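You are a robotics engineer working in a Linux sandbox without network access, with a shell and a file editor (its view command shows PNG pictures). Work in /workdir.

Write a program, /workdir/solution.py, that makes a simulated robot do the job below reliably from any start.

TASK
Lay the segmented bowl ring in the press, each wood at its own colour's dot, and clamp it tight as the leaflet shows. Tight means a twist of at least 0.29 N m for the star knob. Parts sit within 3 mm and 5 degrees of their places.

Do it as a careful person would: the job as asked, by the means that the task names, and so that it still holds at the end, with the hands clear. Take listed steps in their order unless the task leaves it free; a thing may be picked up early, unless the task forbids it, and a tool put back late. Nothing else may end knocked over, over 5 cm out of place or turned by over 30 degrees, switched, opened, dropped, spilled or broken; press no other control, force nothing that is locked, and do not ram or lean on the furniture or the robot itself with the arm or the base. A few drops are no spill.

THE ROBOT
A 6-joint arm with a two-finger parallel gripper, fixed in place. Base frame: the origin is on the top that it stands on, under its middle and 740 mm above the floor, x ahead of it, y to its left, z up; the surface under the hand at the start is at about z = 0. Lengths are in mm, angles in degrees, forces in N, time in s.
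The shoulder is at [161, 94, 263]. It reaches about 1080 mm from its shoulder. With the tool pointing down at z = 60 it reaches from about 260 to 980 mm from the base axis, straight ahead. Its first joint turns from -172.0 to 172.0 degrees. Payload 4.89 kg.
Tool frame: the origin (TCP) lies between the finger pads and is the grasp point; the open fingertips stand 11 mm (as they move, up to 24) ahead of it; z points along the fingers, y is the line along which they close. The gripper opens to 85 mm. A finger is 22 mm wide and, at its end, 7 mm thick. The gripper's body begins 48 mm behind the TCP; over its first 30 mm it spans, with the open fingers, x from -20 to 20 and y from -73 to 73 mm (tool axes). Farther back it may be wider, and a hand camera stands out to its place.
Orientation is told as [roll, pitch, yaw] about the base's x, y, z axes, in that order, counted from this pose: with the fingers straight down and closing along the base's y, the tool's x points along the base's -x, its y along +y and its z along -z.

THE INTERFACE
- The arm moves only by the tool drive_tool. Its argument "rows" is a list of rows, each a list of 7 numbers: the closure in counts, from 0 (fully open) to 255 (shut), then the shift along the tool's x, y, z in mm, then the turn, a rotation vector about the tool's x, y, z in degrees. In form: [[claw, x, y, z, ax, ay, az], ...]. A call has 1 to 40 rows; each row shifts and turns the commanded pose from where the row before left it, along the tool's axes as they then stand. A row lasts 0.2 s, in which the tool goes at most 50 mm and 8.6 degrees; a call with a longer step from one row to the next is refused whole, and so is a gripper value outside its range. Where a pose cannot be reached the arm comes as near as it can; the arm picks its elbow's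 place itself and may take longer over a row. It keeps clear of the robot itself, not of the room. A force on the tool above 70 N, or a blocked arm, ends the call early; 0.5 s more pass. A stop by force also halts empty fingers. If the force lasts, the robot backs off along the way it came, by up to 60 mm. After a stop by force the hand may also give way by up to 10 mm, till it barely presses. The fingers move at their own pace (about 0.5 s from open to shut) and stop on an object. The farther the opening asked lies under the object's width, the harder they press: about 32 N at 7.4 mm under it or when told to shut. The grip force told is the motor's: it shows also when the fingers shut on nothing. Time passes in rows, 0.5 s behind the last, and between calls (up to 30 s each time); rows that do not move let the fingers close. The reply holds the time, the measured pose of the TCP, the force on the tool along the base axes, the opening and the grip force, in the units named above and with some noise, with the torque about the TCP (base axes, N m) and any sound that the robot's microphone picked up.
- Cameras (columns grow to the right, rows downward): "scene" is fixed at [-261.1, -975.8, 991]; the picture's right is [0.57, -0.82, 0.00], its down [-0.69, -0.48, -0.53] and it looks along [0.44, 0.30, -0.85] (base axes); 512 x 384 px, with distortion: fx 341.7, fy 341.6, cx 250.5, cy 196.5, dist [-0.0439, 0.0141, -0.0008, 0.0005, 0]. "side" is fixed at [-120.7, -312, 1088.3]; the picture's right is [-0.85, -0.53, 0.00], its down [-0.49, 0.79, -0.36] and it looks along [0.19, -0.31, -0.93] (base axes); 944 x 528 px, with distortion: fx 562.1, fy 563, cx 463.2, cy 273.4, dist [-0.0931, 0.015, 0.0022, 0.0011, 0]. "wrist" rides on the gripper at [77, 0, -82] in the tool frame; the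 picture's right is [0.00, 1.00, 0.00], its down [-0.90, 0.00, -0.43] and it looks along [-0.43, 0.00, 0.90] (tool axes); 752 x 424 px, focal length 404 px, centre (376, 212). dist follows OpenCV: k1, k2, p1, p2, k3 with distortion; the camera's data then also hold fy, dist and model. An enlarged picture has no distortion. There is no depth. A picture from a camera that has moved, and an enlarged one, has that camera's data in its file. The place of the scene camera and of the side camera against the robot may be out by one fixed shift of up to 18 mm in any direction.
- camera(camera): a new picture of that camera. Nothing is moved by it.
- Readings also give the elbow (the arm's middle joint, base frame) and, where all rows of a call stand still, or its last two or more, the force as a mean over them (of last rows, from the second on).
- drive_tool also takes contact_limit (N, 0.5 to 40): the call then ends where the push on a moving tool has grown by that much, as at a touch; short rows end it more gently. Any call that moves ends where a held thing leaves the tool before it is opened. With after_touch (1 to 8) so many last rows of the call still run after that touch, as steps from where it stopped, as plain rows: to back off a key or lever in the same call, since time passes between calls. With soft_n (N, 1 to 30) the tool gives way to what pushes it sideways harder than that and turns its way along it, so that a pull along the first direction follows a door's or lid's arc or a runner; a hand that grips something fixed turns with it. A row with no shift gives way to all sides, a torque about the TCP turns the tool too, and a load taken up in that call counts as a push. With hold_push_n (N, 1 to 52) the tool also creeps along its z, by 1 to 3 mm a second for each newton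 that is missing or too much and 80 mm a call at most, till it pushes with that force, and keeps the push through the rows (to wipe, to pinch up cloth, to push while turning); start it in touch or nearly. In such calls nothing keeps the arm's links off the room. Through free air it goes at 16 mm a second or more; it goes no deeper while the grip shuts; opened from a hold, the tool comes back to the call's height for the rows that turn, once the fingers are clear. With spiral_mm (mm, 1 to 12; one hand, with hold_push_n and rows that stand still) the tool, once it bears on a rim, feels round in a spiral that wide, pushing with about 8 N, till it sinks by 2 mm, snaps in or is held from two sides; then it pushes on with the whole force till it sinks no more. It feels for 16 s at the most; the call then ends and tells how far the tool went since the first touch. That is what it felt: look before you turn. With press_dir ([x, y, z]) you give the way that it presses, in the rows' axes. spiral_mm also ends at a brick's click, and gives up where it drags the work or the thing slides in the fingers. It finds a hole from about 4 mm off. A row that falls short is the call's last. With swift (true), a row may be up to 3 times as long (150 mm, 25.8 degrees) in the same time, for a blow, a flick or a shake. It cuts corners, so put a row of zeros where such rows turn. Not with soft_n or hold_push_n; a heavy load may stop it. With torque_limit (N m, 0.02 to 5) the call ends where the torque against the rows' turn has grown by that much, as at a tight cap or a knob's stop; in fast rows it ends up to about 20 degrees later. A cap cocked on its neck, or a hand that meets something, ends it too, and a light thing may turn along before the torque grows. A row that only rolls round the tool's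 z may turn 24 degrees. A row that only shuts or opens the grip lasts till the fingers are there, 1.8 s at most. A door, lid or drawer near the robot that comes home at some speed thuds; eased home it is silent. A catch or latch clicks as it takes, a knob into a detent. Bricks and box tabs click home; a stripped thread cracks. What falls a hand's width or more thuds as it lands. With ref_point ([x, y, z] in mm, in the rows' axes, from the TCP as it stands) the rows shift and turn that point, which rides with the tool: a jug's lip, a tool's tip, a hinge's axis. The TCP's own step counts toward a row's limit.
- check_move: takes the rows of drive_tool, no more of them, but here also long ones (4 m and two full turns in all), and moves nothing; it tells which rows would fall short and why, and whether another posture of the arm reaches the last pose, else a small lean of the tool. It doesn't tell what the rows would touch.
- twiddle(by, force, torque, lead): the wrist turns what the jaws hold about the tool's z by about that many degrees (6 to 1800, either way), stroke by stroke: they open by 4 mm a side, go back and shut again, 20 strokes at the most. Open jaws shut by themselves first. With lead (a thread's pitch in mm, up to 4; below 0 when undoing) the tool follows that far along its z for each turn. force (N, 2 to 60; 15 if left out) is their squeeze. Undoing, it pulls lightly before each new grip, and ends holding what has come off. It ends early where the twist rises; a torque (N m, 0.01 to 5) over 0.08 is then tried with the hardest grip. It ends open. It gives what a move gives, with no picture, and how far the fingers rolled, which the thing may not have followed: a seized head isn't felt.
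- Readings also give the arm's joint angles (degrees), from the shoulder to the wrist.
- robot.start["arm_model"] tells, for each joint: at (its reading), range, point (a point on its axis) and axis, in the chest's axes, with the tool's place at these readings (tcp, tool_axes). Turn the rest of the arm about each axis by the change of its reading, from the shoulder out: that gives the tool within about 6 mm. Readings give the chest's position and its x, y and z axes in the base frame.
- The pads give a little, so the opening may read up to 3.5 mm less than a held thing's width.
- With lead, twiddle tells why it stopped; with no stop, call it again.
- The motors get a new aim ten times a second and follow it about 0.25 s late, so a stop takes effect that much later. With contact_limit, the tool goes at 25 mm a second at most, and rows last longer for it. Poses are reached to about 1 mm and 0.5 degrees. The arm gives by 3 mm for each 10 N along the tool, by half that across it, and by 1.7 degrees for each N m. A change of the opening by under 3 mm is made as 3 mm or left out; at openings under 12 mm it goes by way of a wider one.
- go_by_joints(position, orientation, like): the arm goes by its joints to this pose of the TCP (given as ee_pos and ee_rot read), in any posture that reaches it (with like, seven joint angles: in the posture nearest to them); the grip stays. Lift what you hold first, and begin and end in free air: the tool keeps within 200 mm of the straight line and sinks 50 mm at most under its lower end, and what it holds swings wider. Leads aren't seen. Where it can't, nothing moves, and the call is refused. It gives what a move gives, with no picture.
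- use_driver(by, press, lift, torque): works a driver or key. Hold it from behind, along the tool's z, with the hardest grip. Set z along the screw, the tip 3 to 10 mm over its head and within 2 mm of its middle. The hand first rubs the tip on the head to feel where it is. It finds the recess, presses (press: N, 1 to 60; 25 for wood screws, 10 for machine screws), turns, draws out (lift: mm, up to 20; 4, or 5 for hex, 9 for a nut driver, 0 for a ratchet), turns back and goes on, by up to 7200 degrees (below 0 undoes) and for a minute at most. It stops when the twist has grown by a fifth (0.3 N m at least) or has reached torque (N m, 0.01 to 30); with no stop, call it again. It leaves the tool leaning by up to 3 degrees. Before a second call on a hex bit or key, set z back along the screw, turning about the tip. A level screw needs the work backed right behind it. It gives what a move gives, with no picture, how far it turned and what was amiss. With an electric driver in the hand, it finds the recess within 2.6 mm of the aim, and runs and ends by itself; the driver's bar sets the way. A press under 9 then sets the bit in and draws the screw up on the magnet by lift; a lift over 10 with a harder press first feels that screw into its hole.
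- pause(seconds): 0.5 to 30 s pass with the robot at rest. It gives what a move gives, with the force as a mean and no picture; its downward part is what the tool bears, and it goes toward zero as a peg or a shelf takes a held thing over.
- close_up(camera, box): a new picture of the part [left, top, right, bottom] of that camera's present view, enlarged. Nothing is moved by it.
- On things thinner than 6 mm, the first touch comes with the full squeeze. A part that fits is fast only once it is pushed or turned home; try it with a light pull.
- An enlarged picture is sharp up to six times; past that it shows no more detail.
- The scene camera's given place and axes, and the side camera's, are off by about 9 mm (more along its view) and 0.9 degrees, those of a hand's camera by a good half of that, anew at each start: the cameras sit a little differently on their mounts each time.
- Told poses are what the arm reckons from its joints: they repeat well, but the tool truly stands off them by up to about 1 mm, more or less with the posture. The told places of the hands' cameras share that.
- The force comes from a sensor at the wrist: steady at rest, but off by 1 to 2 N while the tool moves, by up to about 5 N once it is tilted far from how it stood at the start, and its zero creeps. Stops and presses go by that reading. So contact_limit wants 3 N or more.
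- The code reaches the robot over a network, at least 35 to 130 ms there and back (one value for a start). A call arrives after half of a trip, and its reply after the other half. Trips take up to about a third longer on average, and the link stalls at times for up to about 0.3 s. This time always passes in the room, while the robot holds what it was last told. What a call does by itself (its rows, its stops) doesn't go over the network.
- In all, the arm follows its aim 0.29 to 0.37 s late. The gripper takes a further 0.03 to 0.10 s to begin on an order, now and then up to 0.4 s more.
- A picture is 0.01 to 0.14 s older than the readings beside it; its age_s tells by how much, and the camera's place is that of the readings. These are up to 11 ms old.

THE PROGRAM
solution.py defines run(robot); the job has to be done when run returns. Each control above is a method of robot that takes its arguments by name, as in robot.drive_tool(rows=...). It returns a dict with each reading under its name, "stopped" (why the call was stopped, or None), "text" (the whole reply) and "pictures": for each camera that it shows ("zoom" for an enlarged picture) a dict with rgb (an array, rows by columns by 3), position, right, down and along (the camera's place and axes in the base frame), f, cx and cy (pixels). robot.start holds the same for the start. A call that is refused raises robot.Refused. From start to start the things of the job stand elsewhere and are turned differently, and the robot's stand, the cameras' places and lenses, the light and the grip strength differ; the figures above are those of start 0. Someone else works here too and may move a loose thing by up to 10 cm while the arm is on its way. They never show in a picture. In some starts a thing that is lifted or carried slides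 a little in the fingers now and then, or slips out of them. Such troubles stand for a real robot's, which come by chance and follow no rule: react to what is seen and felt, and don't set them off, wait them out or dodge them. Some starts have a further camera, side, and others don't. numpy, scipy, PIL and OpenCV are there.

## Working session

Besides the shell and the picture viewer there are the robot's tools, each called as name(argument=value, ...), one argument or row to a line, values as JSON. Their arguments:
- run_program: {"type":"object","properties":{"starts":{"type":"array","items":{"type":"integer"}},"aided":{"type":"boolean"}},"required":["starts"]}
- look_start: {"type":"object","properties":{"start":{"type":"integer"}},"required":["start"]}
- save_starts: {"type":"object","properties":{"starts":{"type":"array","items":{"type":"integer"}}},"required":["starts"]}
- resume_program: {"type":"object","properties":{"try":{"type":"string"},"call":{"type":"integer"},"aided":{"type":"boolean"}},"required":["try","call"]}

Start 0 reads:
time_s: 0.0
ee_pos: [417.8, -187.0, 305.3]
ee_rot: [-0.1, 0.0, 0.0]
wrist_force: [0.0, 0.0, 0.0]
torque: [0.0, 0.0, 0.0]
grip_width: 85.3
gripper_force: 0.1
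joint angles: [-47.0, -12.0, 0.0, 121.6, 109.6, 90.1, -47.0]
elbow: [4.8, 70.0, 678.9]
chest position: [-0.2, -0.2, 263.1]
chest axes: [[1.0, 0.0004, 0.0], [-0.0004, 1.0, 0.0], [0.0, 0.0, 1.0]]
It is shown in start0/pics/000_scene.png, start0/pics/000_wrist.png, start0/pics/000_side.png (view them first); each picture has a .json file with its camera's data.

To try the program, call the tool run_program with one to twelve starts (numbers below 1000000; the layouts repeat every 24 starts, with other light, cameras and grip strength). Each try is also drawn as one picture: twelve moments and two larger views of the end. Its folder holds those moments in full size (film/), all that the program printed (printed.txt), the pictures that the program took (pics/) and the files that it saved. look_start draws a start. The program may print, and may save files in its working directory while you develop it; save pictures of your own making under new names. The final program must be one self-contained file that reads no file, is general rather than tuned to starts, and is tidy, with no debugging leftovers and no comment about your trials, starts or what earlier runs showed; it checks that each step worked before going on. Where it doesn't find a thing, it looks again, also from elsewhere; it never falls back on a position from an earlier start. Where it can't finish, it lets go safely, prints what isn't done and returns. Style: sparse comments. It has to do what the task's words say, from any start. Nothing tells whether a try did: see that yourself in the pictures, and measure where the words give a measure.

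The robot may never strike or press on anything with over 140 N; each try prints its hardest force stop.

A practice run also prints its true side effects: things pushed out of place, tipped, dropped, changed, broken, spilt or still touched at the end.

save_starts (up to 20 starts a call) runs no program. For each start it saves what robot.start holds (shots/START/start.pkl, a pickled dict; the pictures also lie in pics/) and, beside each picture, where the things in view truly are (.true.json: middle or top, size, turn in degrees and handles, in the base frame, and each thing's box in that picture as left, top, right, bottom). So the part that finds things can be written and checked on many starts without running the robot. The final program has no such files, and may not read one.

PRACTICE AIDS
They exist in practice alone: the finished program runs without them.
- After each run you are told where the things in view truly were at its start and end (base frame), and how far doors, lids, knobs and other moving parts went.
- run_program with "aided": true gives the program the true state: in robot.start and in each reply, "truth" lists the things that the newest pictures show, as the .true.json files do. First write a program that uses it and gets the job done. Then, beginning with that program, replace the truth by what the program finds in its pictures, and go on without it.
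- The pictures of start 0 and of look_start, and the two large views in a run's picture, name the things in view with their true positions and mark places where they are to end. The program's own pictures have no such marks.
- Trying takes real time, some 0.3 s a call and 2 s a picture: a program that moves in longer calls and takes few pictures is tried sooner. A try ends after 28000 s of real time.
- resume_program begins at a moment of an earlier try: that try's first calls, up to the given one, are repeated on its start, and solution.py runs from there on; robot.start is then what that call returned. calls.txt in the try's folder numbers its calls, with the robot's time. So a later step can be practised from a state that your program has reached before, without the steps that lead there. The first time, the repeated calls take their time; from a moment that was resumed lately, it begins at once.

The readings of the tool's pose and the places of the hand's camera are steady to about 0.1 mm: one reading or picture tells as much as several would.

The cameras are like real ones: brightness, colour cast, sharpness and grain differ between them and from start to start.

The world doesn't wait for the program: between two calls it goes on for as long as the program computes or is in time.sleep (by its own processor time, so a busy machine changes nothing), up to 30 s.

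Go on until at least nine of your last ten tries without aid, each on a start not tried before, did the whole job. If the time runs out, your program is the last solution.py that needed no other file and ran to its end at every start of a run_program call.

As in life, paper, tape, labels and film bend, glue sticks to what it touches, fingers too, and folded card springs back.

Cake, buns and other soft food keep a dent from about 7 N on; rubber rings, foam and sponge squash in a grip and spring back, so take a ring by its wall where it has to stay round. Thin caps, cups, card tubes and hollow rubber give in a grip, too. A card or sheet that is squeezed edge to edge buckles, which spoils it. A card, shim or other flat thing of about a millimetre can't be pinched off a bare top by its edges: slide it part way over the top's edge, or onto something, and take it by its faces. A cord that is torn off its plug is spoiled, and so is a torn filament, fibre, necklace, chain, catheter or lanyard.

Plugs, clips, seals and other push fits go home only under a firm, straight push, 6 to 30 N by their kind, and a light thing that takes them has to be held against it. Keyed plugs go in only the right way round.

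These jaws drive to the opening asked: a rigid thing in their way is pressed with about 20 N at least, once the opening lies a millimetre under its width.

```bash
cd /workdir && ls -laR . | head -50 && cat start0/pics/*.json
```

```text
.:
total 16
drwxr-xr-x  4 agent agent 4096 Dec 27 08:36 .
drwxr-xr-x 22 root  root  4096 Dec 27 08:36 ..
drwxr-xr-x  2 agent agent 4096 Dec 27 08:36 pics
drwxr-xr-x  3 agent agent 4096 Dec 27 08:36 start0

./pics:
total 8
drwxr-xr-x 2 agent agent 4096 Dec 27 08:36 .
drwxr-xr-x 4 agent agent 4096 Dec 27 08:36 ..

./start0:
total 12
drwxr-xr-x 3 agent agent 4096 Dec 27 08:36 .
drwxr-xr-x 4 agent agent 4096 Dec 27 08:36 ..
drwxr-xr-x 2 agent agent 4096 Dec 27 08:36 pics

./start0/pics:
total 1380
drwxr-xr-x 2 agent agent   4096 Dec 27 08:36 .
drwxr-xr-x 3 agent agent   4096 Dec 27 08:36 ..
-rw-r--r-- 1 agent agent    276 Jan  1  1970 000_scene.json
-rw-r--r-- 1 agent agent 309515 Jan  1  1970 000_scene.png
-rw-r--r-- 1 agent agent    274 Jan  1  1970 000_side.json
-rw-r--r-- 1 agent agent 752654 Jan  1  1970 000_side.png
-rw-r--r-- 1 agent agent    193 Jan  1  1970 000_wrist.json
-rw-r--r-- 1 agent agent 324180 Jan  1  1970 000_wrist.png
{"position": [-261.1, -975.8, 991.0], "right": [0.5721, -0.8202, 0.0], "down": [-0.6944, -0.4844, -0.5322], "along": [0.4365, 0.3045, -0.8466], "f": 341.7, "cx": 250.5, "cy": 196.5, "fy": 341.6, "dist": [-0.0439, 0.0141, -0.0008, 0.0005, 0], "model": "radial", "age_s": 0.042}{"position": [-120.7, -312.0, 1088.3], "right": [-0.8485, -0.5292, 0.0], "down": [-0.4931, 0.7907, -0.363], "along": [0.1921, -0.308, -0.9318], "f": 562.1, "cx": 463.2, "cy": 273.4, "fy": 563.0, "dist": [-0.0931, 0.015, 0.0022, 0.0011, 0], "model": "radial", "age_s": 0.046}{"position": [340.2, -186.2, 385.7], "right": [-0.0012, 1.0, -0.0025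], "down": [0.9024, 0.0022, 0.431], "along": [0.431, -0.0018, -0.9024], "f": 403.7, "cx": 376.0, "cy": 212.0, "age_s": 0.038}
```

View /workdir/start0/pics/000_scene.png

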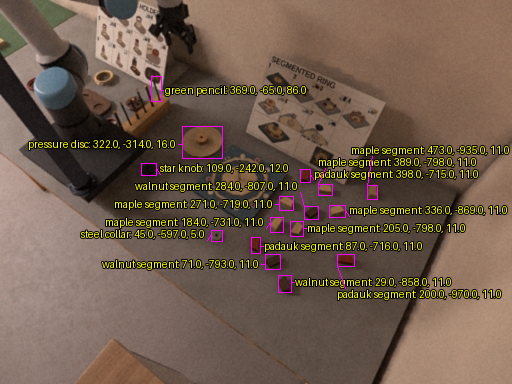

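View /workdir/start0/pics/000_wrist.png

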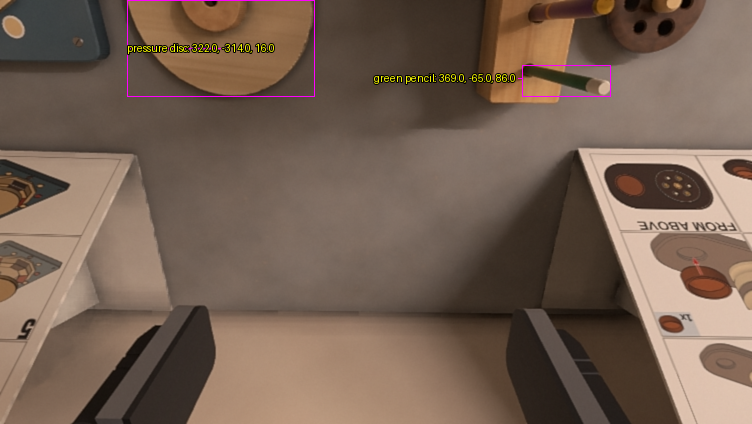

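View /workdir/start0/pics/000_side.png

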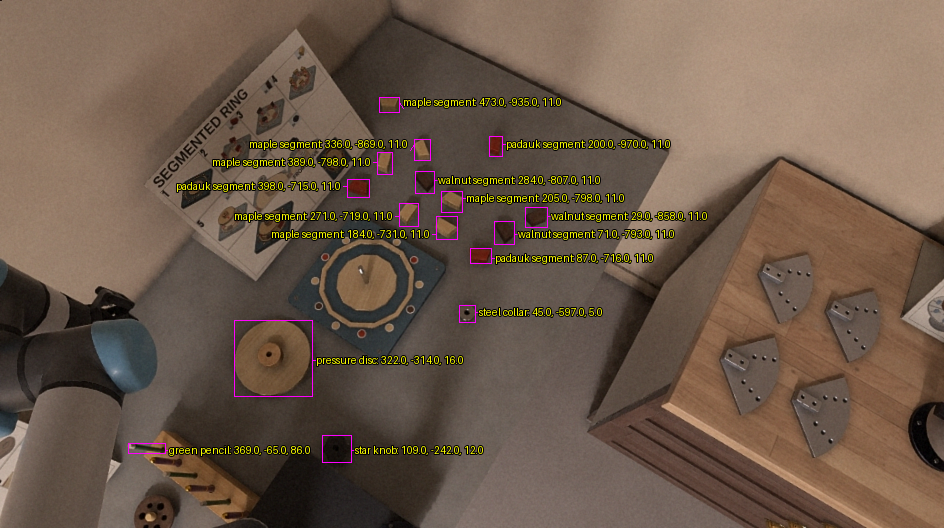

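save_starts(
  starts=[0,1,2,3,4,5,6,7,8,9,10,11,12,13,14,15,16,17,18,19],
)

```text
shots/0: start.pkl, pics/000_scene.true.json, pics/000_wrist.true.json, pics/000_side.true.json
shots/1: start.pkl, pics/000_scene.true.json, pics/000_wrist.true.json, pics/000_side.true.json
shots/2: start.pkl, pics/000_scene.true.json, pics/000_wrist.true.json, pics/000_side.true.json
shots/3: start.pkl, pics/000_scene.true.json, pics/000_wrist.true.json, pics/000_side.true.json
shots/4: start.pkl, pics/000_scene.true.json, pics/000_wrist.true.json, pics/000_side.true.json
shots/5: start.pkl, pics/000_scene.true.json, pics/000_wrist.true.json, pics/000_side.true.json
shots/6: start.pkl, pics/000_scene.true.json, pics/000_wrist.true.json, pics/000_side.true.json
shots/7: start.pkl, pics/000_scene.true.json, pics/000_wrist.true.json, pics/000_side.true.json
shots/8: start.pkl, pics/000_scene.true.json, pics/000_wrist.true.json, pics/000_side.true.json
shots/9: start.pkl, pics/000_scene.true.json, pics/000_wrist.true.json, pics/000_side.true.json
shots/10: start.pkl, pics/000_scene.true.json, pics/000_wrist.true.json, pics/000_side.true.json
shots/11: start.pkl, pics/000_scene.true.json, pics/000_wrist.true.json, pics/000_side.true.json
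shots/12: start.pkl, pics/000_scene.true.json, pics/000_wrist.true.json, pics/000_side.true.json
shots/13: start.pkl, pics/000_scene.true.json, pics/000_wrist.true.json, pics/000_side.true.json
shots/14: start.pkl, pics/000_scene.true.json, pics/000_wrist.true.json, pics/000_side.true.json
shots/15: start.pkl, pics/000_scene.true.json, pics/000_wrist.true.json, pics/000_side.true.json
shots/16: start.pkl, pics/000_scene.true.json, pics/000_wrist.true.json, pics/000_side.true.json
shots/17: start.pkl, pics/000_scene.true.json, pics/000_wrist.true.json, pics/000_side.true.json
shots/18: start.pkl, pics/000_scene.true.json, pics/000_wrist.true.json, pics/000_side.true.json
shots/19: start.pkl, pics/000_scene.true.json, pics/000_wrist.true.json, pics/000_side.true.json
```

```bash
cd /workdir && ls -R shots | head -40; nproc; free -g; python3 -c "import cv2, numpy, scipy, sys; print(cv2.__version__, numpy.__version__, scipy.__version__, sys.version)"; pip list 2>/dev/null
```

```text
shots:
0
1
10
11
12
13
14
15
16
17
18
19
2
3
4
5
6
7
8
9

shots/0:
pics
start.pkl

shots/0/pics:
000_scene.json
000_scene.png
000_scene.true.json
000_side.json
000_side.png
000_side.true.json
000_wrist.json
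000_wrist.png
000_wrist.true.json

shots/1:
pics
start.pkl
2
               total        used        free      shared  buff/cache   available
Mem:               3           0           3           0           0           3
Swap:              0           0           0
4.12.0 2.3.5 1.16.1 3.13.15 (main, Aug  5 2026, 12:25:43) [GCC 15.3.0]
```

```bash
cd /workdir && cat shots/0/pics/000_side.true.json; echo; cat shots/0/pics/000_scene.true.json; echo; python3 -c "
import pickle
s=pickle.load(open('shots/0/start.pkl','rb'))
for k,v in s.items():
    if k=='pictures':
        for c,p in v.items():
            print(c,{a:(b.shape if hasattr(b,'shape') and a=='rgb' else b) for a,b in p.items()})
    else: print(k,v)
"
```

```text
{"time_s": 0.0, "things": [{"name": "maple segment", "centre": [205.0, -798.0, 11.0], "size": [24.0, 45.0, 22.0], "yaw": 91.0, "tilt": 0, "foot_top_z": [0.0, 22.0], "box": [441, 191, 462, 212]}, {"name": "walnut segment", "centre": [71.0, -793.0, 11.0], "size": [24.0, 45.0, 22.0], "yaw": 58.0, "tilt": 0, "foot_top_z": [0.0, 22.0], "box": [494, 221, 514, 244]}, {"name": "maple segment", "centre": [336.0, -869.0, 11.0], "size": [24.0, 45.0, 22.0], "yaw": -129.0, "tilt": 0, "foot_top_z": [0.0, 22.0], "box": [414, 139, 430, 160]}, {"name": "padauk segment", "centre": [398.0, -715.0, 11.0], "size": [24.0, 45.0, 22.0], "yaw": 105.0, "tilt": 0, "foot_top_z": [0.0, 22.0], "box": [347, 179, 369, 197]}, {"name": "maple segment", "centre": [271.0, -719.0, 11.0], "size": [24.0, 45.0, 22.0], "yaw": -178.0, "tilt": 0, "foot_top_z": [0.0, 22.0], "box": [399, 203, 418, 226]}, {"name": "walnut segment", "centre": [284.0, -807.0, 11.0], "size": [24.0, 45.0, 22.0], "yaw": 71.0, "tilt": 0, "foot_top_z": [0.0, 22.0], "box": [415, 171, 434, 193]}, {"name": "maple segment",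 "centre": [389.0, -798.0, 11.0], "size": [24.0, 45.0, 22.0], "yaw": -158.0, "tilt": 0, "foot_top_z": [0.0, 22.0], "box": [377, 152, 392, 174]}, {"name": "padauk segment", "centre": [87.0, -716.0, 11.0], "size": [24.0, 45.0, 22.0], "yaw": -65.0, "tilt": 0, "foot_top_z": [0.0, 22.0], "box": [470, 248, 491, 263]}, {"name": "maple segment", "centre": [184.0, -731.0, 11.0], "size": [24.0, 45.0, 22.0], "yaw": -90.0, "tilt": 0, "foot_top_z": [0.0, 22.0], "box": [436, 216, 457, 239]}, {"name": "walnut segment", "centre": [29.0, -858.0, 11.0], "size": [24.0, 45.0, 22.0], "yaw": -34.0, "tilt": 0, "foot_top_z": [0.0, 22.0], "box": [525, 207, 547, 227]}, {"name": "maple segment", "centre": [473.0, -935.0, 11.0], "size": [24.0, 45.0, 22.0], "yaw": -59.0, "tilt": 0, "foot_top_z": [0.0, 22.0], "box": [379, 97, 399, 112]}, {"name": "padauk segment", "centre": [200.0, -970.0, 11.0], "size": [24.0, 45.0, 22.0], "yaw": -156.0, "tilt": 0, "foot_top_z": [0.0, 22.0], "box": [489, 136, 502, 156]}, {"name": "pressure disc", "centre": [322.0, -314.0, 16.0], "size": [152.0, 152.0, 32.0], "yaw": 84.0, "tilt": 0, "foot_top_z": [0.0, 32.0], "box": [234, 320, 312, 396]}, {"name": "steel collar", "centre": [45.0, -597.0, 5.0], "size": [34.0, 34.0, 10.0], "yaw": 79.0, "tilt": 0, "foot_top_z": [0.0, 10.0], "box": [459, 305, 475, 322]}, {"name": "star knob", "centre": [109.0, -242.0, 12.0], "size": [50.0, 50.0, 24.0], "yaw": -113.0, "tilt": 0, "foot_top_z": [0.0, 24.0], "box": [322, 435, 351, 462]}, {"name": "green pencil", "centre": [369.0, -65.0, 86.0], "size": [8.0, 8.0, 160.0], "yaw": 90.0, "tilt": 1, "foot_top_z": [6.0, 166.0], "box": [128, 443, 165, 453]}]}
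{"time_s": 0.0, "things": [{"name": "maple segment", "centre": [205.0, -798.0, 11.0], "size": [24.0, 45.0, 22.0], "yaw": 91.0, "tilt": 0, "foot_top_z": [0.0, 22.0], "box": [290, 221, 303, 236]}, {"name": "walnut segment", "centre": [71.0, -793.0, 11.0], "size": [24.0, 45.0, 22.0], "yaw": 58.0, "tilt": 0, "foot_top_z": [0.0, 22.0], "box": [265, 254, 280, 269]}, {"name": "maple segment", "centre": [336.0, -869.0, 11.0], "size": [24.0, 45.0, 22.0], "yaw": -129.0, "tilt": 0, "foot_top_z": [0.0, 22.0], "box": [329, 205, 345, 217]}, {"name": "padauk segment", "centre": [398.0, -715.0, 11.0], "size": [24.0, 45.0, 22.0], "yaw": 105.0, "tilt": 0, "foot_top_z": [0.0, 22.0], "box": [300, 169, 310, 182]}, {"name": "maple segment", "centre": [271.0, -719.0, 11.0], "size": [24.0, 45.0, 22.0], "yaw": -178.0, "tilt": 0, "foot_top_z": [0.0, 22.0], "box": [279, 196, 293, 210]}, {"name": "walnut segment", "centre": [284.0, -807.0, 11.0], "size": [24.0, 45.0, 22.0], "yaw": 71.0, "tilt": 0, "foot_top_z": [0.0, 22.0], "box": [304, 206, 318, 219]}, {"name": "maple segment", "centre": [389.0, -798.0, 11.0], "size": [24.0, 45.0, 22.0], "yaw": -158.0, "tilt": 0, "foot_top_z": [0.0, 22.0], "box": [318, 184, 332, 195]}, {"name": "padauk segment", "centre": [87.0, -716.0, 11.0], "size": [24.0, 45.0, 22.0], "yaw": -65.0, "tilt": 0, "foot_top_z": [0.0, 22.0], "box": [251, 237, 260, 253]}, {"name": "maple segment", "centre": [184.0, -731.0, 11.0], "size": [24.0, 45.0, 22.0], "yaw": -90.0, "tilt": 0, "foot_top_z": [0.0, 22.0], "box": [270, 217, 283, 232]}, {"name": "walnut segment", "centre": [29.0, -858.0, 11.0], "size": [24.0, 45.0, 22.0], "yaw": -34.0, "tilt": 0, "foot_top_z": [0.0, 22.0], "box": [278, 275, 291, 292]}, {"name": "maple segment", "centre": [473.0, -935.0, 11.0], "size": [24.0, 45.0, 22.0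], "yaw": -59.0, "tilt": 0, "foot_top_z": [0.0, 22.0], "box": [367, 185, 377, 199]}, {"name": "padauk segment", "centre": [200.0, -970.0, 11.0], "size": [24.0, 45.0, 22.0], "yaw": -156.0, "tilt": 0, "foot_top_z": [0.0, 22.0], "box": [337, 254, 354, 266]}, {"name": "pressure disc", "centre": [322.0, -314.0, 16.0], "size": [152.0, 152.0, 32.0], "yaw": 84.0, "tilt": 0, "foot_top_z": [0.0, 32.0], "box": [182, 126, 222, 158]}, {"name": "steel collar", "centre": [45.0, -597.0, 5.0], "size": [34.0, 34.0, 10.0], "yaw": 79.0, "tilt": 0, "foot_top_z": [0.0, 10.0], "box": [211, 230, 222, 241]}, {"name": "star knob", "centre": [109.0, -242.0, 12.0], "size": [50.0, 50.0, 24.0], "yaw": -113.0, "tilt": 0, "foot_top_z": [0.0, 24.0], "box": [141, 163, 156, 175]}, {"name": "green pencil", "centre": [369.0, -65.0, 86.0], "size": [8.0, 8.0, 160.0], "yaw": 90.0, "tilt": 1, "foot_top_z": [6.0, 166.0], "box": [151, 76, 161, 101]}]}
stopped None
text time_s: 0.0
ee_pos: [417.8, -187.0, 305.3]
ee_rot: [-0.1, 0.0, 0.0]
wrist_force: [0.0, 0.0, 0.0]
torque: [0.0, 0.0, 0.0]
grip_width: 85.3
gripper_force: 0.1
joint angles: [-47.0, -12.0, 0.0, 121.6, 109.6, 90.1, -47.0]
elbow: [4.8, 70.0, 678.9]
chest position: [-0.2, -0.2, 263.1]
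chest axes: [[1.0, 0.0004, 0.0], [-0.0004, 1.0, 0.0], [0.0, 0.0, 1.0]]
time_s 0.0
ee_pos [417.8, -187.0, 305.3]
ee_rot [-0.1, 0.0, 0.0]
wrist_force [0.0, 0.0, 0.0]
torque [0.0, 0.0, 0.0]
grip_width 85.3
gripper_force 0.1
joint angles [-47.0, -12.0, 0.0, 121.6, 109.6, 90.1, -47.0]
elbow [4.8, 70.0, 678.9]
chest position [-0.2, -0.2, 263.1]
chest axes [[1.0, 0.0004, 0.0], [-0.0004, 1.0, 0.0], [0.0, 0.0, 1.0]]
scene {'position': array([-261.1, -975.8,  991. ]), 'right': array([ 0.5721, -0.8202,  0.    ]), 'down': array([-0.6944, -0.4844, -0.5322]), 'along': array([ 0.4365,  0.3045, -0.8466]), 'f': 341.7, 'cx': 250.5, 'cy': 196.5, 'fy': 341.6, 'dist': array([-0.0439,  0.0141, -0.0008,  0.0005,  0.    ]), 'model': 'radial', 'age_s': 0.042, 'rgb': (384, 512, 3)}
wrist {'position': array([ 340.2, -186.2,  385.7]), 'right': array([-0.0012,  1.    , -0.0025]), 'down': array([0.9024, 0.0022, 0.431 ]), 'along': array([ 0.431 , -0.0018, -0.9024]), 'f': 403.7, 'cx': 376.0, 'cy': 212.0, 'age_s': 0.038, 'rgb': (424, 752, 3)}
side {'position': array([-120.7, -312. , 1088.3]), 'right': array([-0.8485, -0.5292,  0.    ]), 'down': array([-0.4931,  0.7907, -0.363 ]), 'along': array([ 0.1921, -0.308 , -0.9318]), 'f': 562.1, 'cx': 463.2, 'cy': 273.4, 'fy': 563.0, 'dist': array([-0.0931,  0.015 ,  0.0022,  0.0011,  0.    ]), 'model': 'radial', 'age_s': 0.046, 'rgb': (528, 944, 3)}
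arm_model {'at': [-46.96, -12.03, 0.0, 121.57, 109.58, 90.09, -46.97], 'range': [[-170.0, 170.0], [-95.0, 112.0], [0.0, 0.0], [2.0, 164.0], [-66.0, 273.0], [-170.0, 170.0], [-175.0, 175.0]], 'point': [[60.0, 0.0, 0.0], [160.9, 94.2, 0.0], [160.9, 94.2, 0.0], [4.7, 69.5, 415.7], [256.8, -200.5, 284.6], [349.6, -113.8, 284.6], [417.8, -187.0, 184.6]], 'axis': [[0.0, 0.0, 1.0], [0.7309, 0.6825, 0.0], [0.0, 0.0, 0.0], [0.7309, 0.6825, 0.0], [-0.7309, -0.6825, 0.0], [-0.6825, 0.7309, -0.0006], [-0.0007, -0.0015, -1.0]], 'slides': [False, False, False, False, False, False, False], 'tcp': [417.7, -187.2, 42.6], 'tool_axes': [[-1.0, -0.0002, 0.0007], [-0.0002, 1.0, -0.0015], [-0.0007, -0.0015, -1.0]]}
```

save_starts(
  starts=[20,21,22,23],
)

```text
shots/20: start.pkl, pics/000_scene.true.json, pics/000_wrist.true.json, pics/000_side.true.json
shots/21: start.pkl, pics/000_scene.true.json, pics/000_wrist.true.json, pics/000_side.true.json
shots/22: start.pkl, pics/000_scene.true.json, pics/000_wrist.true.json, pics/000_side.true.json
shots/23: start.pkl, pics/000_scene.true.json, pics/000_wrist.true.json, pics/000_side.true.json
```

```bash
cd /workdir && mkdir -p tmp && cat > tmp/mont.py <<'E'
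import pickle, numpy as np, cv2, json
for cam,cols,sc in (('scene',4,1.0),('side',2,1.0)):
    ims=[]
    for i in range(24):
        s=pickle.load(open(f'shots/{i}/start.pkl','rb'))
        if cam in s: 
            im=np.ascontiguousarray(s[cam]['rgb'][:,:,::-1])
        else:
            im=np.zeros((384,512,3),np.uint8)
        cv2.putText(im,str(i),(5,25),0,0.9,(0,255,255),2)
        ims.append(im)
        if cam=='scene': print(i,[ (k,s[k]['rgb'].shape) for k in ('scene','side','wrist') if k in s], s['ee_pos'], s['ee_rot'], s['scene']['position'], s['side']['position'] if 'side' in s else None, s['wrist']['f'])
    H=max(i.shape[0] for i in ims); W=max(i.shape[1] for i in ims)
    ims=[np.pad(i,((0,H-i.shape[0]),(0,W-i.shape[1]),(0,0))) for i in ims]
    n=cols*3
    for k in range(0,24,n):
        rows=[np.hstack(ims[k+r*cols:k+(r+1)*cols]) for r in range(3)]
        cv2.imwrite(f'tmp/m_{cam}_{k}.png',np.vstack(rows))
E
python3 tmp/mont.py; ls tmp
```

```text
mont.pyTraceback (most recent call last):
  File "/workdir/tmp/mont.py", line 12, in <module>
    if cam=='scene': print(i,[ (k,s[k]['rgb'].shape) for k in ('scene','side','wrist') if k in s], s['ee_pos'], s['ee_rot'], s['scene']['position'], s['side']['position'] if 'side' in s else None, s['wrist']['f'])
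                                                                                                                             ~^^^^^^^^^
KeyError: 'scene'
```

```bash
cd /workdir && sed -i "s/s=pickle.load(open(f'shots\/{i}\/start.pkl','rb'))/s=pickle.load(open(f'shots\/{i}\/start.pkl','rb')); s.update(s['pictures'])/" tmp/mont.py && python3 tmp/mont.py; ls tmp
```

```text
0 [('scene', (384, 512, 3)), ('side', (528, 944, 3)), ('wrist', (424, 752, 3))] [417.8, -187.0, 305.3] [-0.1, 0.0, 0.0] [-261.1 -975.8  991. ] [-120.7 -312.  1088.3] 403.7
1 [('scene', (384, 512, 3)), ('side', (528, 944, 3)), ('wrist', (424, 752, 3))] [421.5, -209.1, 376.8] [-0.1, 0.1, 0.0] [-105.3    7.4  886.3] [  71.5 -597.3 1090.8] 403.7
2 [('scene', (384, 512, 3)), ('side', (528, 944, 3)), ('wrist', (424, 752, 3))] [358.3, -376.9, 305.3] [0.0, 0.0, 0.1] [  -84.7 -1069.6   903.7] [ -15.9 -440.9 1057.1] 403.7
3 [('scene', (384, 512, 3)), ('side', (528, 944, 3)), ('wrist', (424, 752, 3))] [3.9, -567.8, 292.9] [0.0, -0.1, 0.0] [362.9  31.9 863.3] [-104.5 -617.4 1027.6] 403.7
4 [('scene', (384, 512, 3)), ('side', (528, 944, 3)), ('wrist', (424, 752, 3))] [-23.1, -600.3, 348.4] [0.0, 0.0, 0.1] [540.9   1.1 750.9] [ -83.9 -807.2 1056.4] 403.7
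5 [('scene', (384, 512, 3)), ('side', (528, 944, 3)), ('wrist', (424, 752, 3))] [82.5, -605.0, 312.3] [0.0, 0.0, 0.0] [482.9  62.1 840. ] [  70.2 -600.6 1082.8] 403.7
6 [('scene', (384, 512, 3)), ('side', (528, 944, 3)), ('wrist', (424, 752, 3))] [110.5, -437.7, 377.6] [0.0, 0.0, 0.0] [-289.4 -914.7  901.1] [ 298.9 -620.6 1116.3] 403.7
7 [('scene', (384, 512, 3)), ('side', (528, 944, 3)), ('wrist', (424, 752, 3))] [-174.4, -755.8, 358.4] [0.0, 0.0, 0.1] [372.9 214.7 658.5] [ -33.7 -651.4 1098. ] 403.7
8 [('scene', (384, 512, 3)), ('side', (528, 944, 3)), ('wrist', (424, 752, 3))] [516.0, -297.4, 287.4] [0.1, 0.0, -0.1] [ -61.3 -987.   926.5] [   1.6 -422.8 1085.6] 403.7
9 [('scene', (384, 512, 3)), ('side', (528, 944, 3)), ('wrist', (424, 752, 3))] [359.6, -462.6, 292.2] [-0.1, 0.0, 0.0] [ 682.  -837.3  911.5] [ 340.2 -279.5 1045.3] 403.7
10 [('scene', (384, 512, 3)), ('side', (528, 944, 3)), ('wrist', (424, 752, 3))] [332.7, -412.4, 379.4] [0.0, 0.0, 0.0] [-239.1 -954.2  851.6] [ 149.9 -782.8 1427.7] 403.7
11 [('scene', (384, 512, 3)), ('side', (528, 944, 3)), ('wrist', (424, 752, 3))] [538.1, -314.0, 372.6] [0.0, 0.0, 0.0] [ 59.5 118.6 686. ] [-113.3 -336.7 1365.5] 403.7
12 [('scene', (384, 512, 3)), ('side', (528, 944, 3)), ('wrist', (424, 752, 3))] [101.8, -549.5, 287.7] [0.0, 0.0, 0.0] [469.   30.3 908.7] [-103.8 -807.7 1394.3] 403.7
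13 [('scene', (384, 512, 3)), ('side', (528, 944, 3)), ('wrist', (424, 752, 3))] [314.1, -373.7, 384.4] [0.0, 0.0, 0.0] [-210.3 -896.8  979. ] [ 490.4 -493.5 1493.7] 403.7
14 [('scene', (384, 512, 3)), ('side', (528, 944, 3)), ('wrist', (424, 752, 3))] [456.9, -443.9, 347.1] [0.0, 0.0, 0.0] [-440.4 -391.9 1007.6] [ 705.3 -439.  1122.2] 403.7
15 [('scene', (384, 512, 3)), ('side', (528, 944, 3)), ('wrist', (424, 752, 3))] [14.1, -614.7, 305.3] [0.0, 0.0, 0.0] [   77.1 -1062.    965.3] [ -59.5 -447.2 1083.1] 403.7
16 [('scene', (384, 512, 3)), ('side', (528, 944, 3)), ('wrist', (424, 752, 3))] [338.0, -395.5, 300.1] [0.0, 0.0, 0.0] [-447.6  120.6  942. ] [-267.3 -551.7 1338.1] 403.7
17 [('scene', (384, 512, 3)), ('side', (528, 944, 3)), ('wrist', (424, 752, 3))] [589.8, -248.8, 378.8] [0.0, 0.0, 0.0] [-172.5 -891.9  880.8] [-117.2 -409.  1403. ] 403.7
18 [('scene', (384, 512, 3)), ('side', (528, 944, 3)), ('wrist', (424, 752, 3))] [284.1, -416.6, 348.5] [-0.1, 0.0, 0.1] [ 508.2 -989.7  945.3] [ -19.5 -735.8 1087.7] 403.7
19 [('scene', (384, 512, 3)), ('side', (528, 944, 3)), ('wrist', (424, 752, 3))] [379.8, -216.9, 282.6] [0.0, 0.0, 0.0] [-467.8  136.4 1061.8] [ -91.2 -498.7 1104.8] 403.7
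20 [('scene', (384, 512, 3)), ('side', (528, 944, 3)), ('wrist', (424, 752, 3))] [526.8, 111.1, 347.0] [0.0, 0.1, 0.0] [ 728.6 -886.6  923.4] [ 336.3 -279.4 1098.4] 403.7
21 [('scene', (384, 512, 3)), ('side', (528, 944, 3)), ('wrist', (424, 752, 3))] [332.9, -457.4, 294.6] [0.0, 0.0, 0.0] [ -188.1 -1058.9   858.3] [-235.6 -730.4 1360.4] 403.7
22 [('scene', (384, 512, 3)), ('side', (528, 944, 3)), ('wrist', (424, 752, 3))] [-156.6, -760.0, 366.8] [0.0, 0.0, 0.1] [ -223.3 -1052.7   954.9] [ -39.9 -470.4 1135.5] 403.7
23 [('scene', (384, 512, 3)), ('side', (528, 944, 3)), ('wrist', (424, 752, 3))] [375.3, -422.5, 303.7] [0.0, 0.1, 0.1] [-377.   -47.3  727.1] [ -95.6 -762.3 1050.5] 403.7
m_scene_0.png
m_scene_12.png
m_side_0.png
m_side_12.png
m_side_18.png
m_side_6.png
mont.py
```

View /workdir/tmp/m_scene_0.png

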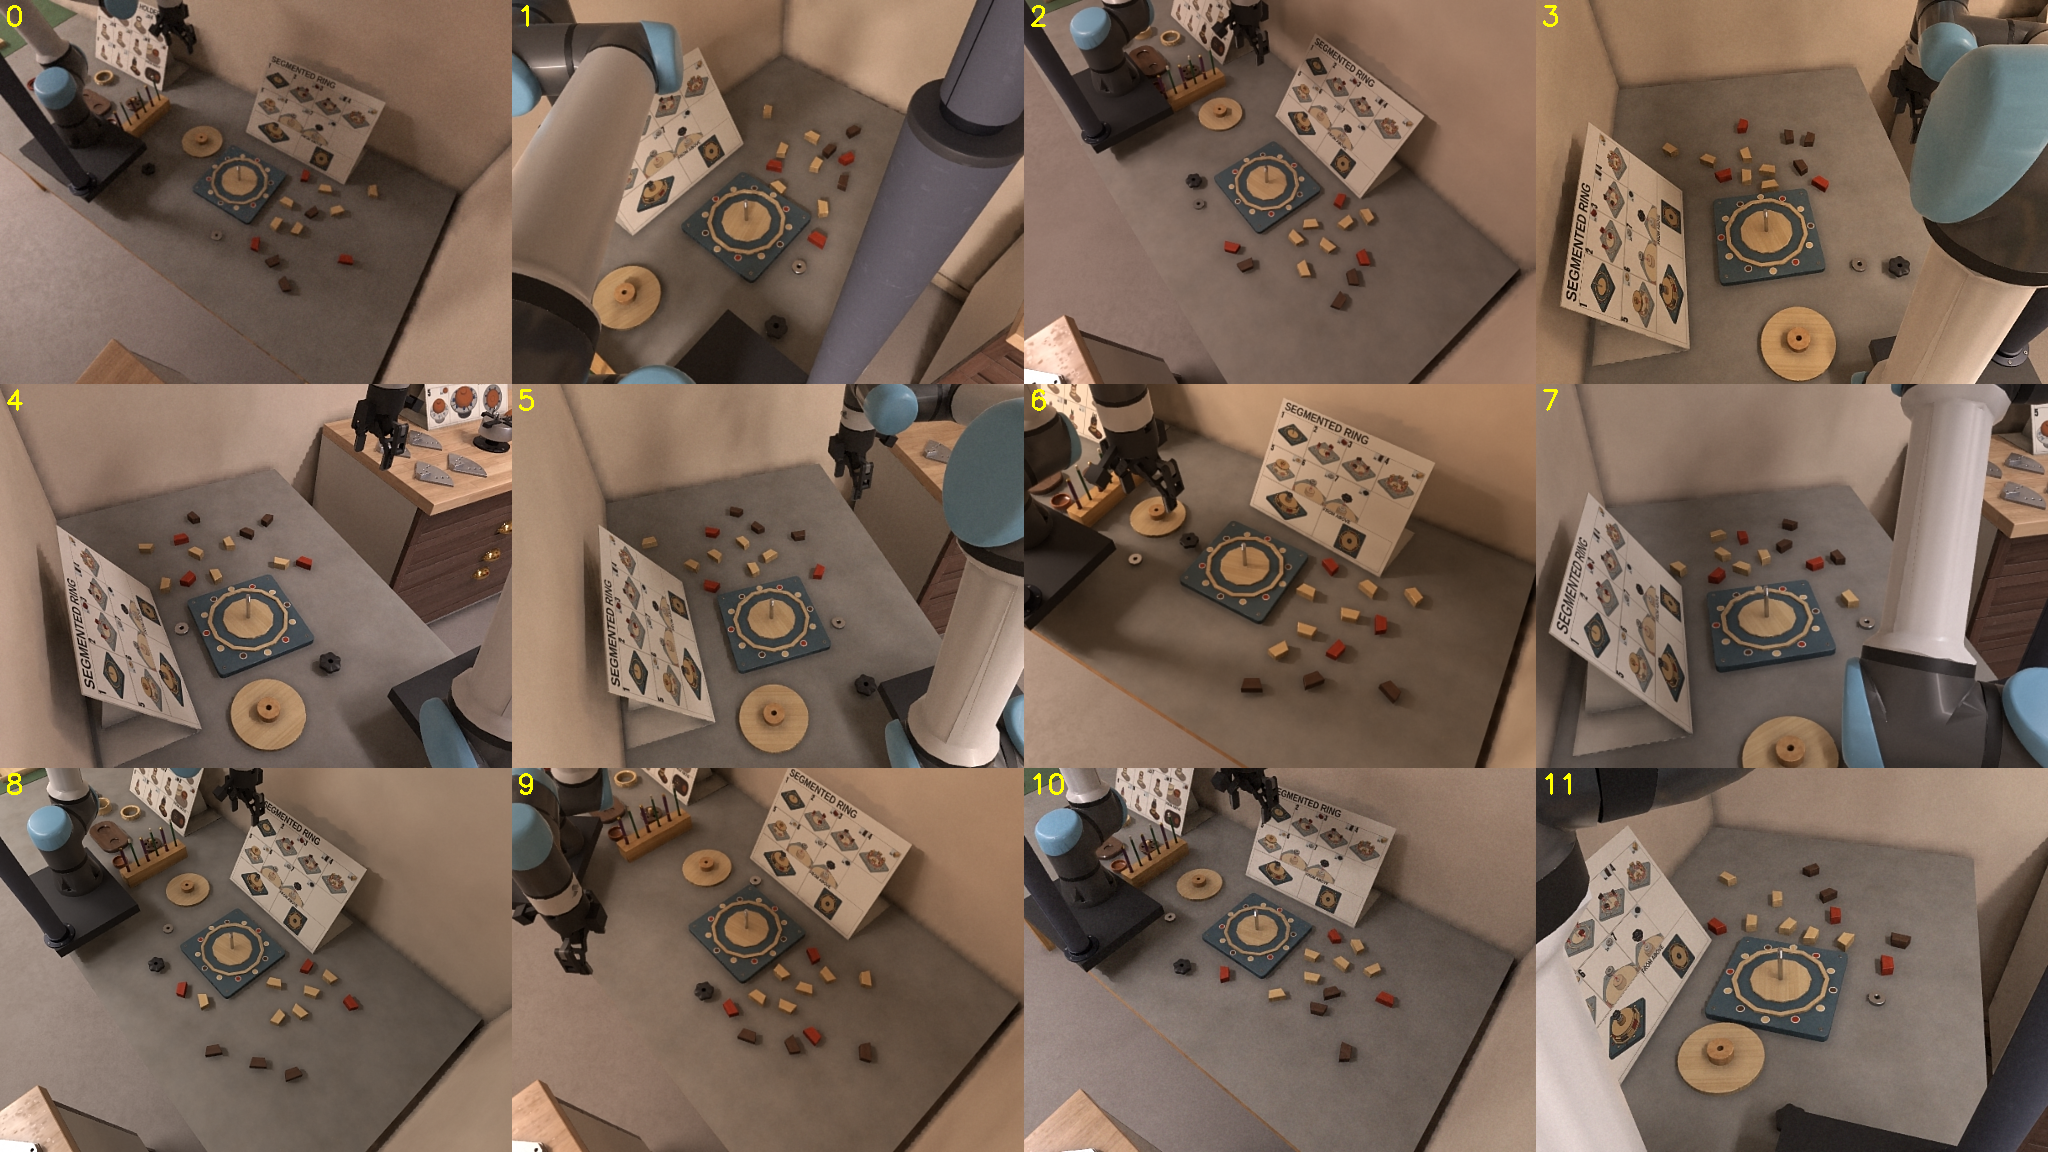

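View /workdir/tmp/m_side_0.png

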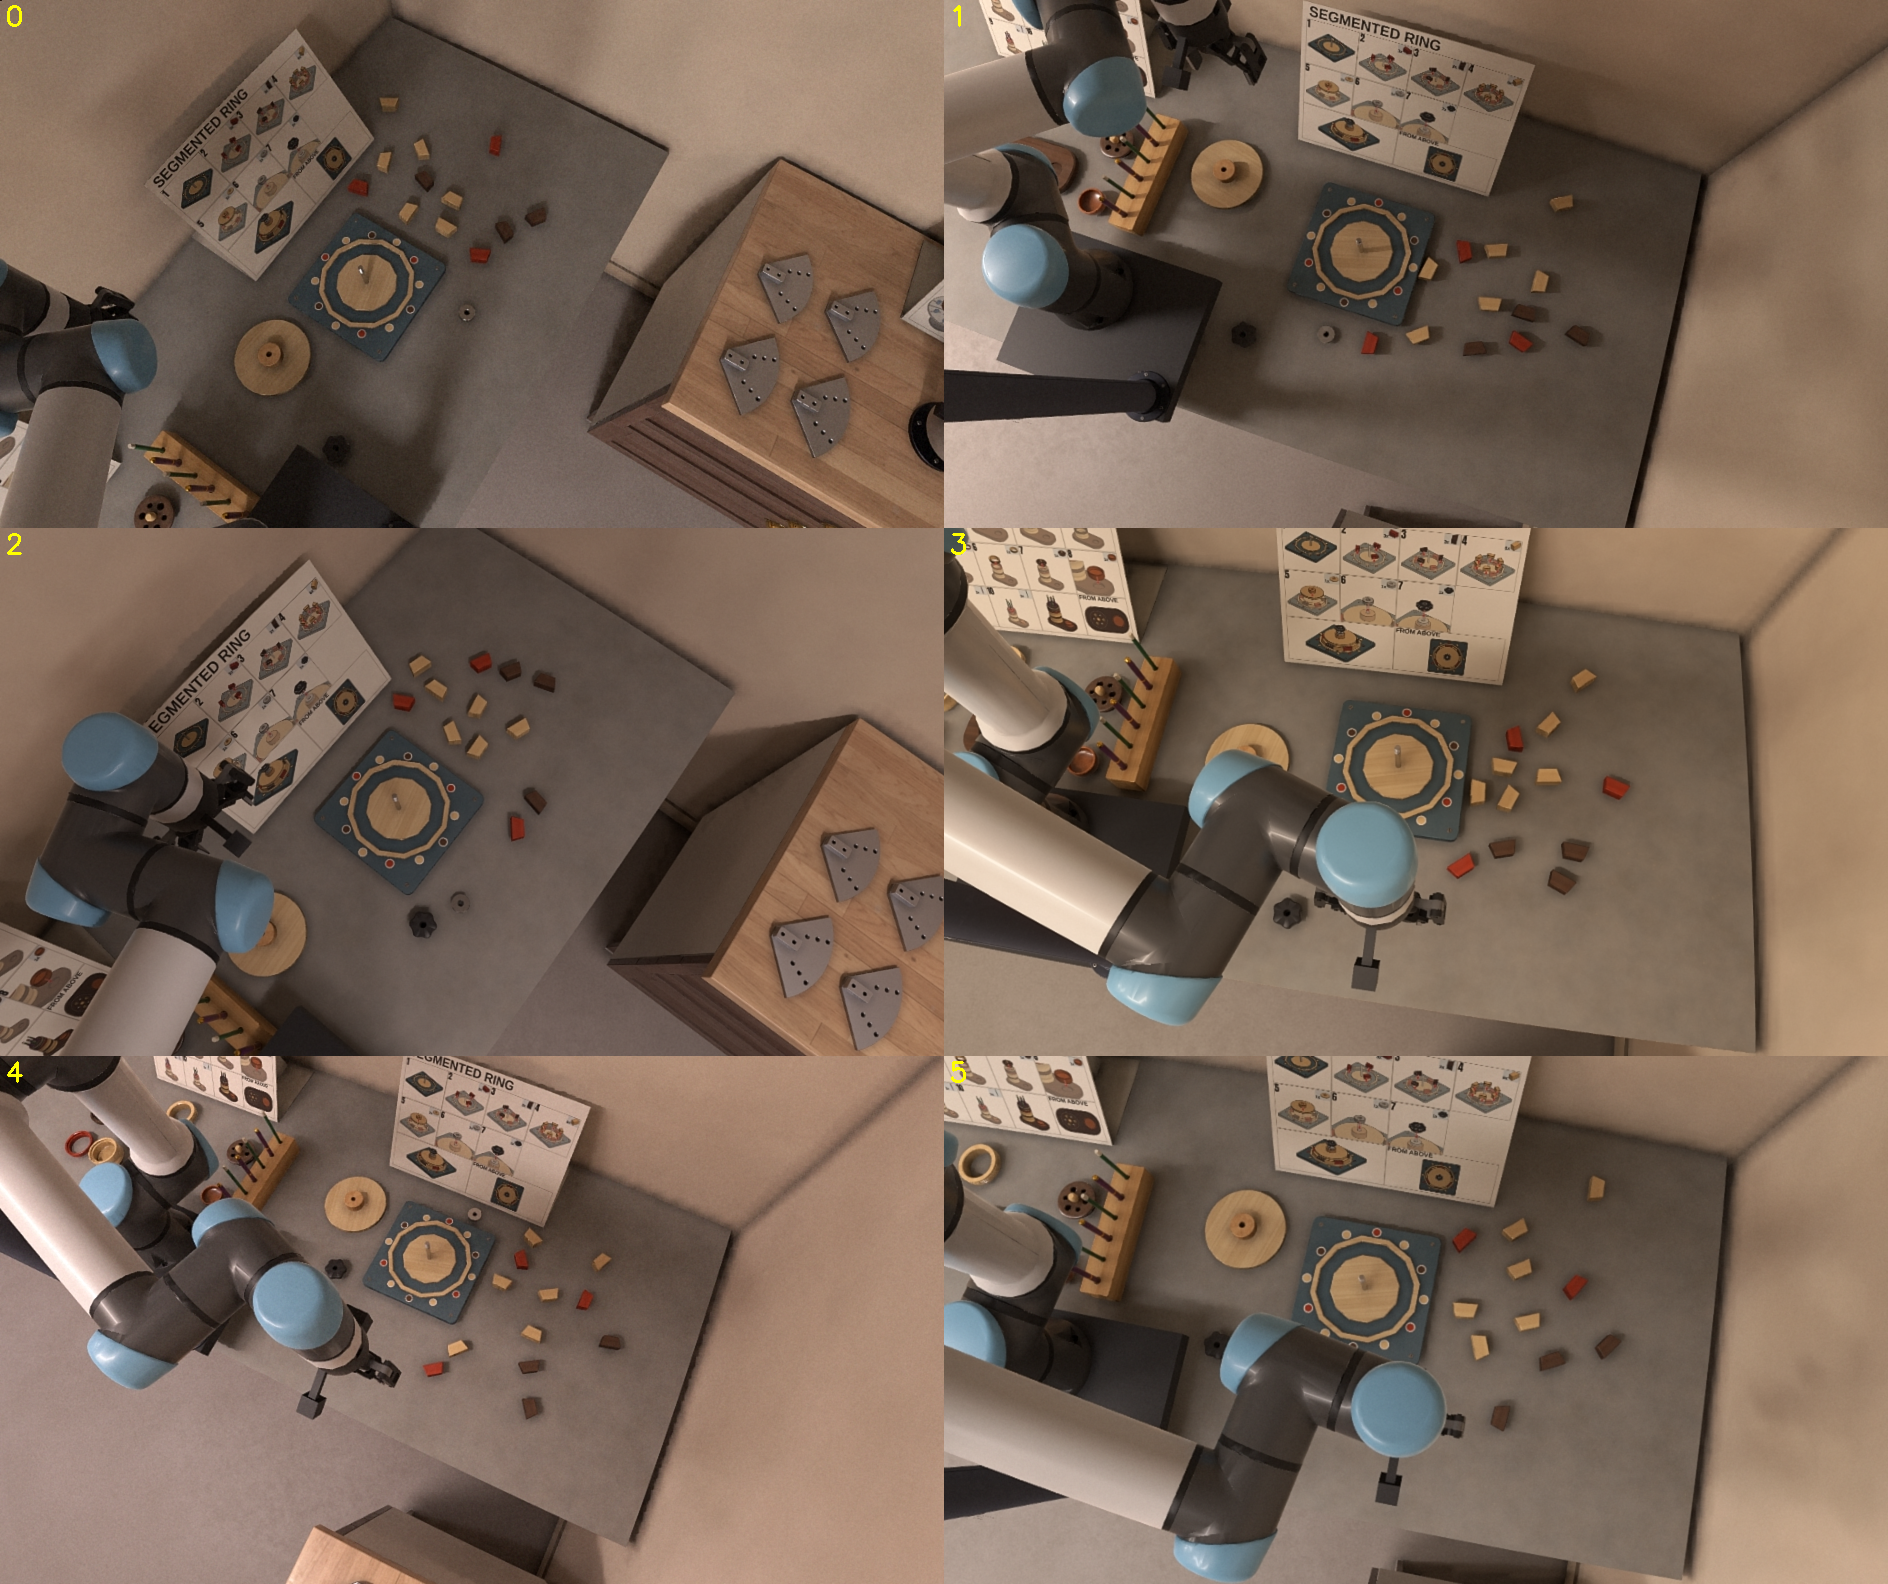

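```bash
cd /workdir && cat > solution.py <<'E'
def run(robot):
    r = robot.close_up(camera="side", box=[340,0,600,200])
    print(r["text"])
    r = robot.close_up(camera="side", box=[355,10,480,100])
    r = robot.close_up(camera="side", box=[460,30,595,125])
    r = robot.close_up(camera="side", box=[350,60,480,160])
    r = robot.close_up(camera="side", box=[440,80,580,195])
    r = robot.close_up(camera="side", box=[330,170,510,335])
    print({k:(v if k!='rgb' else v.shape) for k,v in r["pictures"]["zoom"].items()})
    print(robot.start.get("truth"))
    print([m for m in dir(robot) if not m.startswith('_')])
E
```

```text
(no output)
```

run_program(
  starts=[1],
  aided=true,
)

```text
start 1: the program ran to its end; ended at 1 s after 6 calls; force stops 0; side effects: none; picture: runs/003_start1/film.png
truly, at the start (base frame, mm): maple segment middle [277.0, -713.0, 11.0], turned 13.0 degrees; walnut segment middle [185.0, -708.0, 11.0], turned -157.0 degrees; maple segment middle [350.0, -798.0, 11.0], turned 91.0 degrees; padauk segment middle [365.0, -635.0, 11.0], turned 115.0 degrees; maple segment middle [306.0, -579.0, 11.0], turned 80.0 degrees; walnut segment middle [282.0, -783.0, 11.0], turned -180.0 degrees; maple segment middle [385.0, -697.0, 11.0], turned 21.0 degrees; padauk segment middle [132.0, -514.0, 11.0], turned 92.0 degrees; maple segment middle [176.0, -599.0, 11.0], turned 39.0 degrees; walnut segment middle [272.0, -897.0, 11.0], turned 165.0 degrees; maple segment middle [525.0, -801.0, 11.0], turned 31.0 degrees; padauk segment middle [223.0, -790.0, 11.0], turned -18.0 degrees; pressure disc middle [375.0, -115.0, 16.0], turned 76.0 degrees; steel collar middle [123.0, -425.0, 5.0], turned -56.0 degrees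; star knob middle [72.0, -274.0, 12.0], turned -127.0 degrees; green pencil middle [419.0, 35.0, 86.0], turned 90.0 degrees
truly, at the end (base frame, mm): maple segment middle [277.0, -713.0, 11.0], turned 13.0 degrees; walnut segment middle [185.0, -708.0, 11.0], turned -157.0 degrees; maple segment middle [350.0, -798.0, 11.0], turned 91.0 degrees; padauk segment middle [365.0, -635.0, 11.0], turned 115.0 degrees; maple segment middle [306.0, -579.0, 11.0], turned 80.0 degrees; walnut segment middle [282.0, -783.0, 11.0], turned -180.0 degrees; maple segment middle [385.0, -697.0, 11.0], turned 21.0 degrees; padauk segment middle [132.0, -514.0, 11.0], turned 92.0 degrees; maple segment middle [176.0, -599.0, 11.0], turned 39.0 degrees; walnut segment middle [272.0, -897.0, 11.0], turned 165.0 degrees; maple segment middle [525.0, -801.0, 11.0], turned 31.0 degrees; padauk segment middle [223.0, -790.0, 11.0], turned -18.0 degrees; pressure disc middle [375.0, -115.0, 16.0], turned 76.0 degrees; steel collar middle [123.0, -425.0, 5.0], turned -56.0 degrees; star knob middle [72.0, -274.0, 12.0], turned -127.0 degrees; green pencil middle [419.0, 35.0, 86.0], turned 90.0 degrees
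: array([  71.5, -597.3, 1090.8]), 'right': array([ 0.2955, -0.9553,  0.    ]), 'down': array([-0.9367, -0.2897, -0.1968]), 'along': array([ 0.188 ,  0.0581, -0.9804]), 'f': 1758.1, 'cx': 609.8, 'cy': 328.4, 'age_s': 0.097, 'rgb': (523, 944, 3)}
[{'name': 'maple segment', 'centre': [277.0, -713.0, 11.0], 'size': [24.0, 45.0, 22.0], 'yaw': 13.0, 'tilt': 0, 'foot_top_z': [0.0, 22.0]}, {'name': 'walnut segment', 'centre': [185.0, -708.0, 11.0], 'size': [24.0, 45.0, 22.0], 'yaw': -157.0, 'tilt': 0, 'foot_top_z': [0.0, 22.0]}, {'name': 'maple segment', 'centre': [350.0, -798.0, 11.0], 'size': [24.0, 45.0, 22.0], 'yaw': 91.0, 'tilt': 0, 'foot_top_z': [0.0, 22.0]}, {'name': 'padauk segment', 'centre': [365.0, -635.0, 11.0], 'size': [24.0, 45.0, 22.0], 'yaw': 115.0, 'tilt': 0, 'foot_top_z': [0.0, 22.0]}, {'name': 'maple segment', 'centre': [306.0, -579.0, 11.0], 'size': [24.0, 45.0, 22.0], 'yaw': 80.0, 'tilt': 0, 'foot_top_z': [0.0, 22.0]}, {'name': 'walnut segment', 'centre': [282.0, -783.0, 11.0], 'size': [24.0, 45.0, 22.0], 'yaw': -180.0, 'tilt': 0, 'foot_top_z': [0.0, 22.0]}, {'name': 'maple segment', 'centre': [385.0, -697.0, 11.0], 'size': [24.0, 45.0, 22.0], 'yaw': 21.0, 'tilt': 0, 'foot_top_z': [0.0, 22.0]}, {'name': 'padauk segment', 'centre': [132.0, -514.0, 11.0], 'size': [24.0, 45.0, 22.0], 'yaw': 92.0, 'tilt': 0, 'foot_top_z': [0.0, 22.0]}, {'name': 'maple segment', 'centre': [176.0, -599.0, 11.0], 'size': [24.0, 45.0, 22.0], 'yaw': 39.0, 'tilt': 0, 'foot_top_z': [0.0, 22.0]}, {'name': 'walnut segment', 'centre': [272.0, -897.0, 11.0], 'size': [24.0, 45.0, 22.0], 'yaw': 165.0, 'tilt': 0, 'foot_top_z': [0.0, 22.0]}, {'name': 'maple segment', 'centre': [525.0, -801.0, 11.0], 'size': [24.0, 45.0, 22.0], 'yaw': 31.0, 'tilt': 0, 'foot_top_z': [0.0, 22.0]}, {'name': 'padauk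 segment', 'centre': [223.0, -790.0, 11.0], 'size': [24.0, 45.0, 22.0], 'yaw': -18.0, 'tilt': 0, 'foot_top_z': [0.0, 22.0]}, {'name': 'pressure disc', 'centre': [375.0, -115.0, 16.0], 'size': [152.0, 152.0, 32.0], 'yaw': 76.0, 'tilt': 0, 'foot_top_z': [0.0, 32.0]}, {'name': 'steel collar', 'centre': [123.0, -425.0, 5.0], 'size': [34.0, 34.0, 10.0], 'yaw': -56.0, 'tilt': 0, 'foot_top_z': [0.0, 10.0]}, {'name': 'star knob', 'centre': [72.0, -274.0, 12.0], 'size': [50.0, 50.0, 24.0], 'yaw': -127.0, 'tilt': 0, 'foot_top_z': [0.0, 24.0]}, {'name': 'green pencil', 'centre': [419.0, 35.0, 86.0], 'size': [8.0, 8.0, 160.0], 'yaw': 90.0, 'tilt': 1, 'foot_top_z': [6.0, 166.0]}]
['Refused', 'start']
```

look_start(
  start=1,
)

```text
time_s: 0.0
ee_pos: [421.5, -209.1, 376.8]
ee_rot: [-0.1, 0.1, 0.0]
wrist_force: [0.0, 0.0, 0.0]
torque: [0.0, 0.0, 0.0]
grip_width: 85.3
gripper_force: 0.1
joint angles: [-48.7, -12.5, 0.0, 111.1, 98.6, 90.2, -48.7]
elbow: [5.0, 74.0, 678.0]
chest position: [-0.1, -0.0, 263.0]
chest axes: [[1.0, 0.0004, 0.0], [-0.0004, 1.0, 0.0], [0.0, 0.0, 1.0]]
pictures: runs/004_start1/pics/000_scene.png, runs/004_start1/pics/000_wrist.png, runs/004_start1/pics/000_side.png
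```

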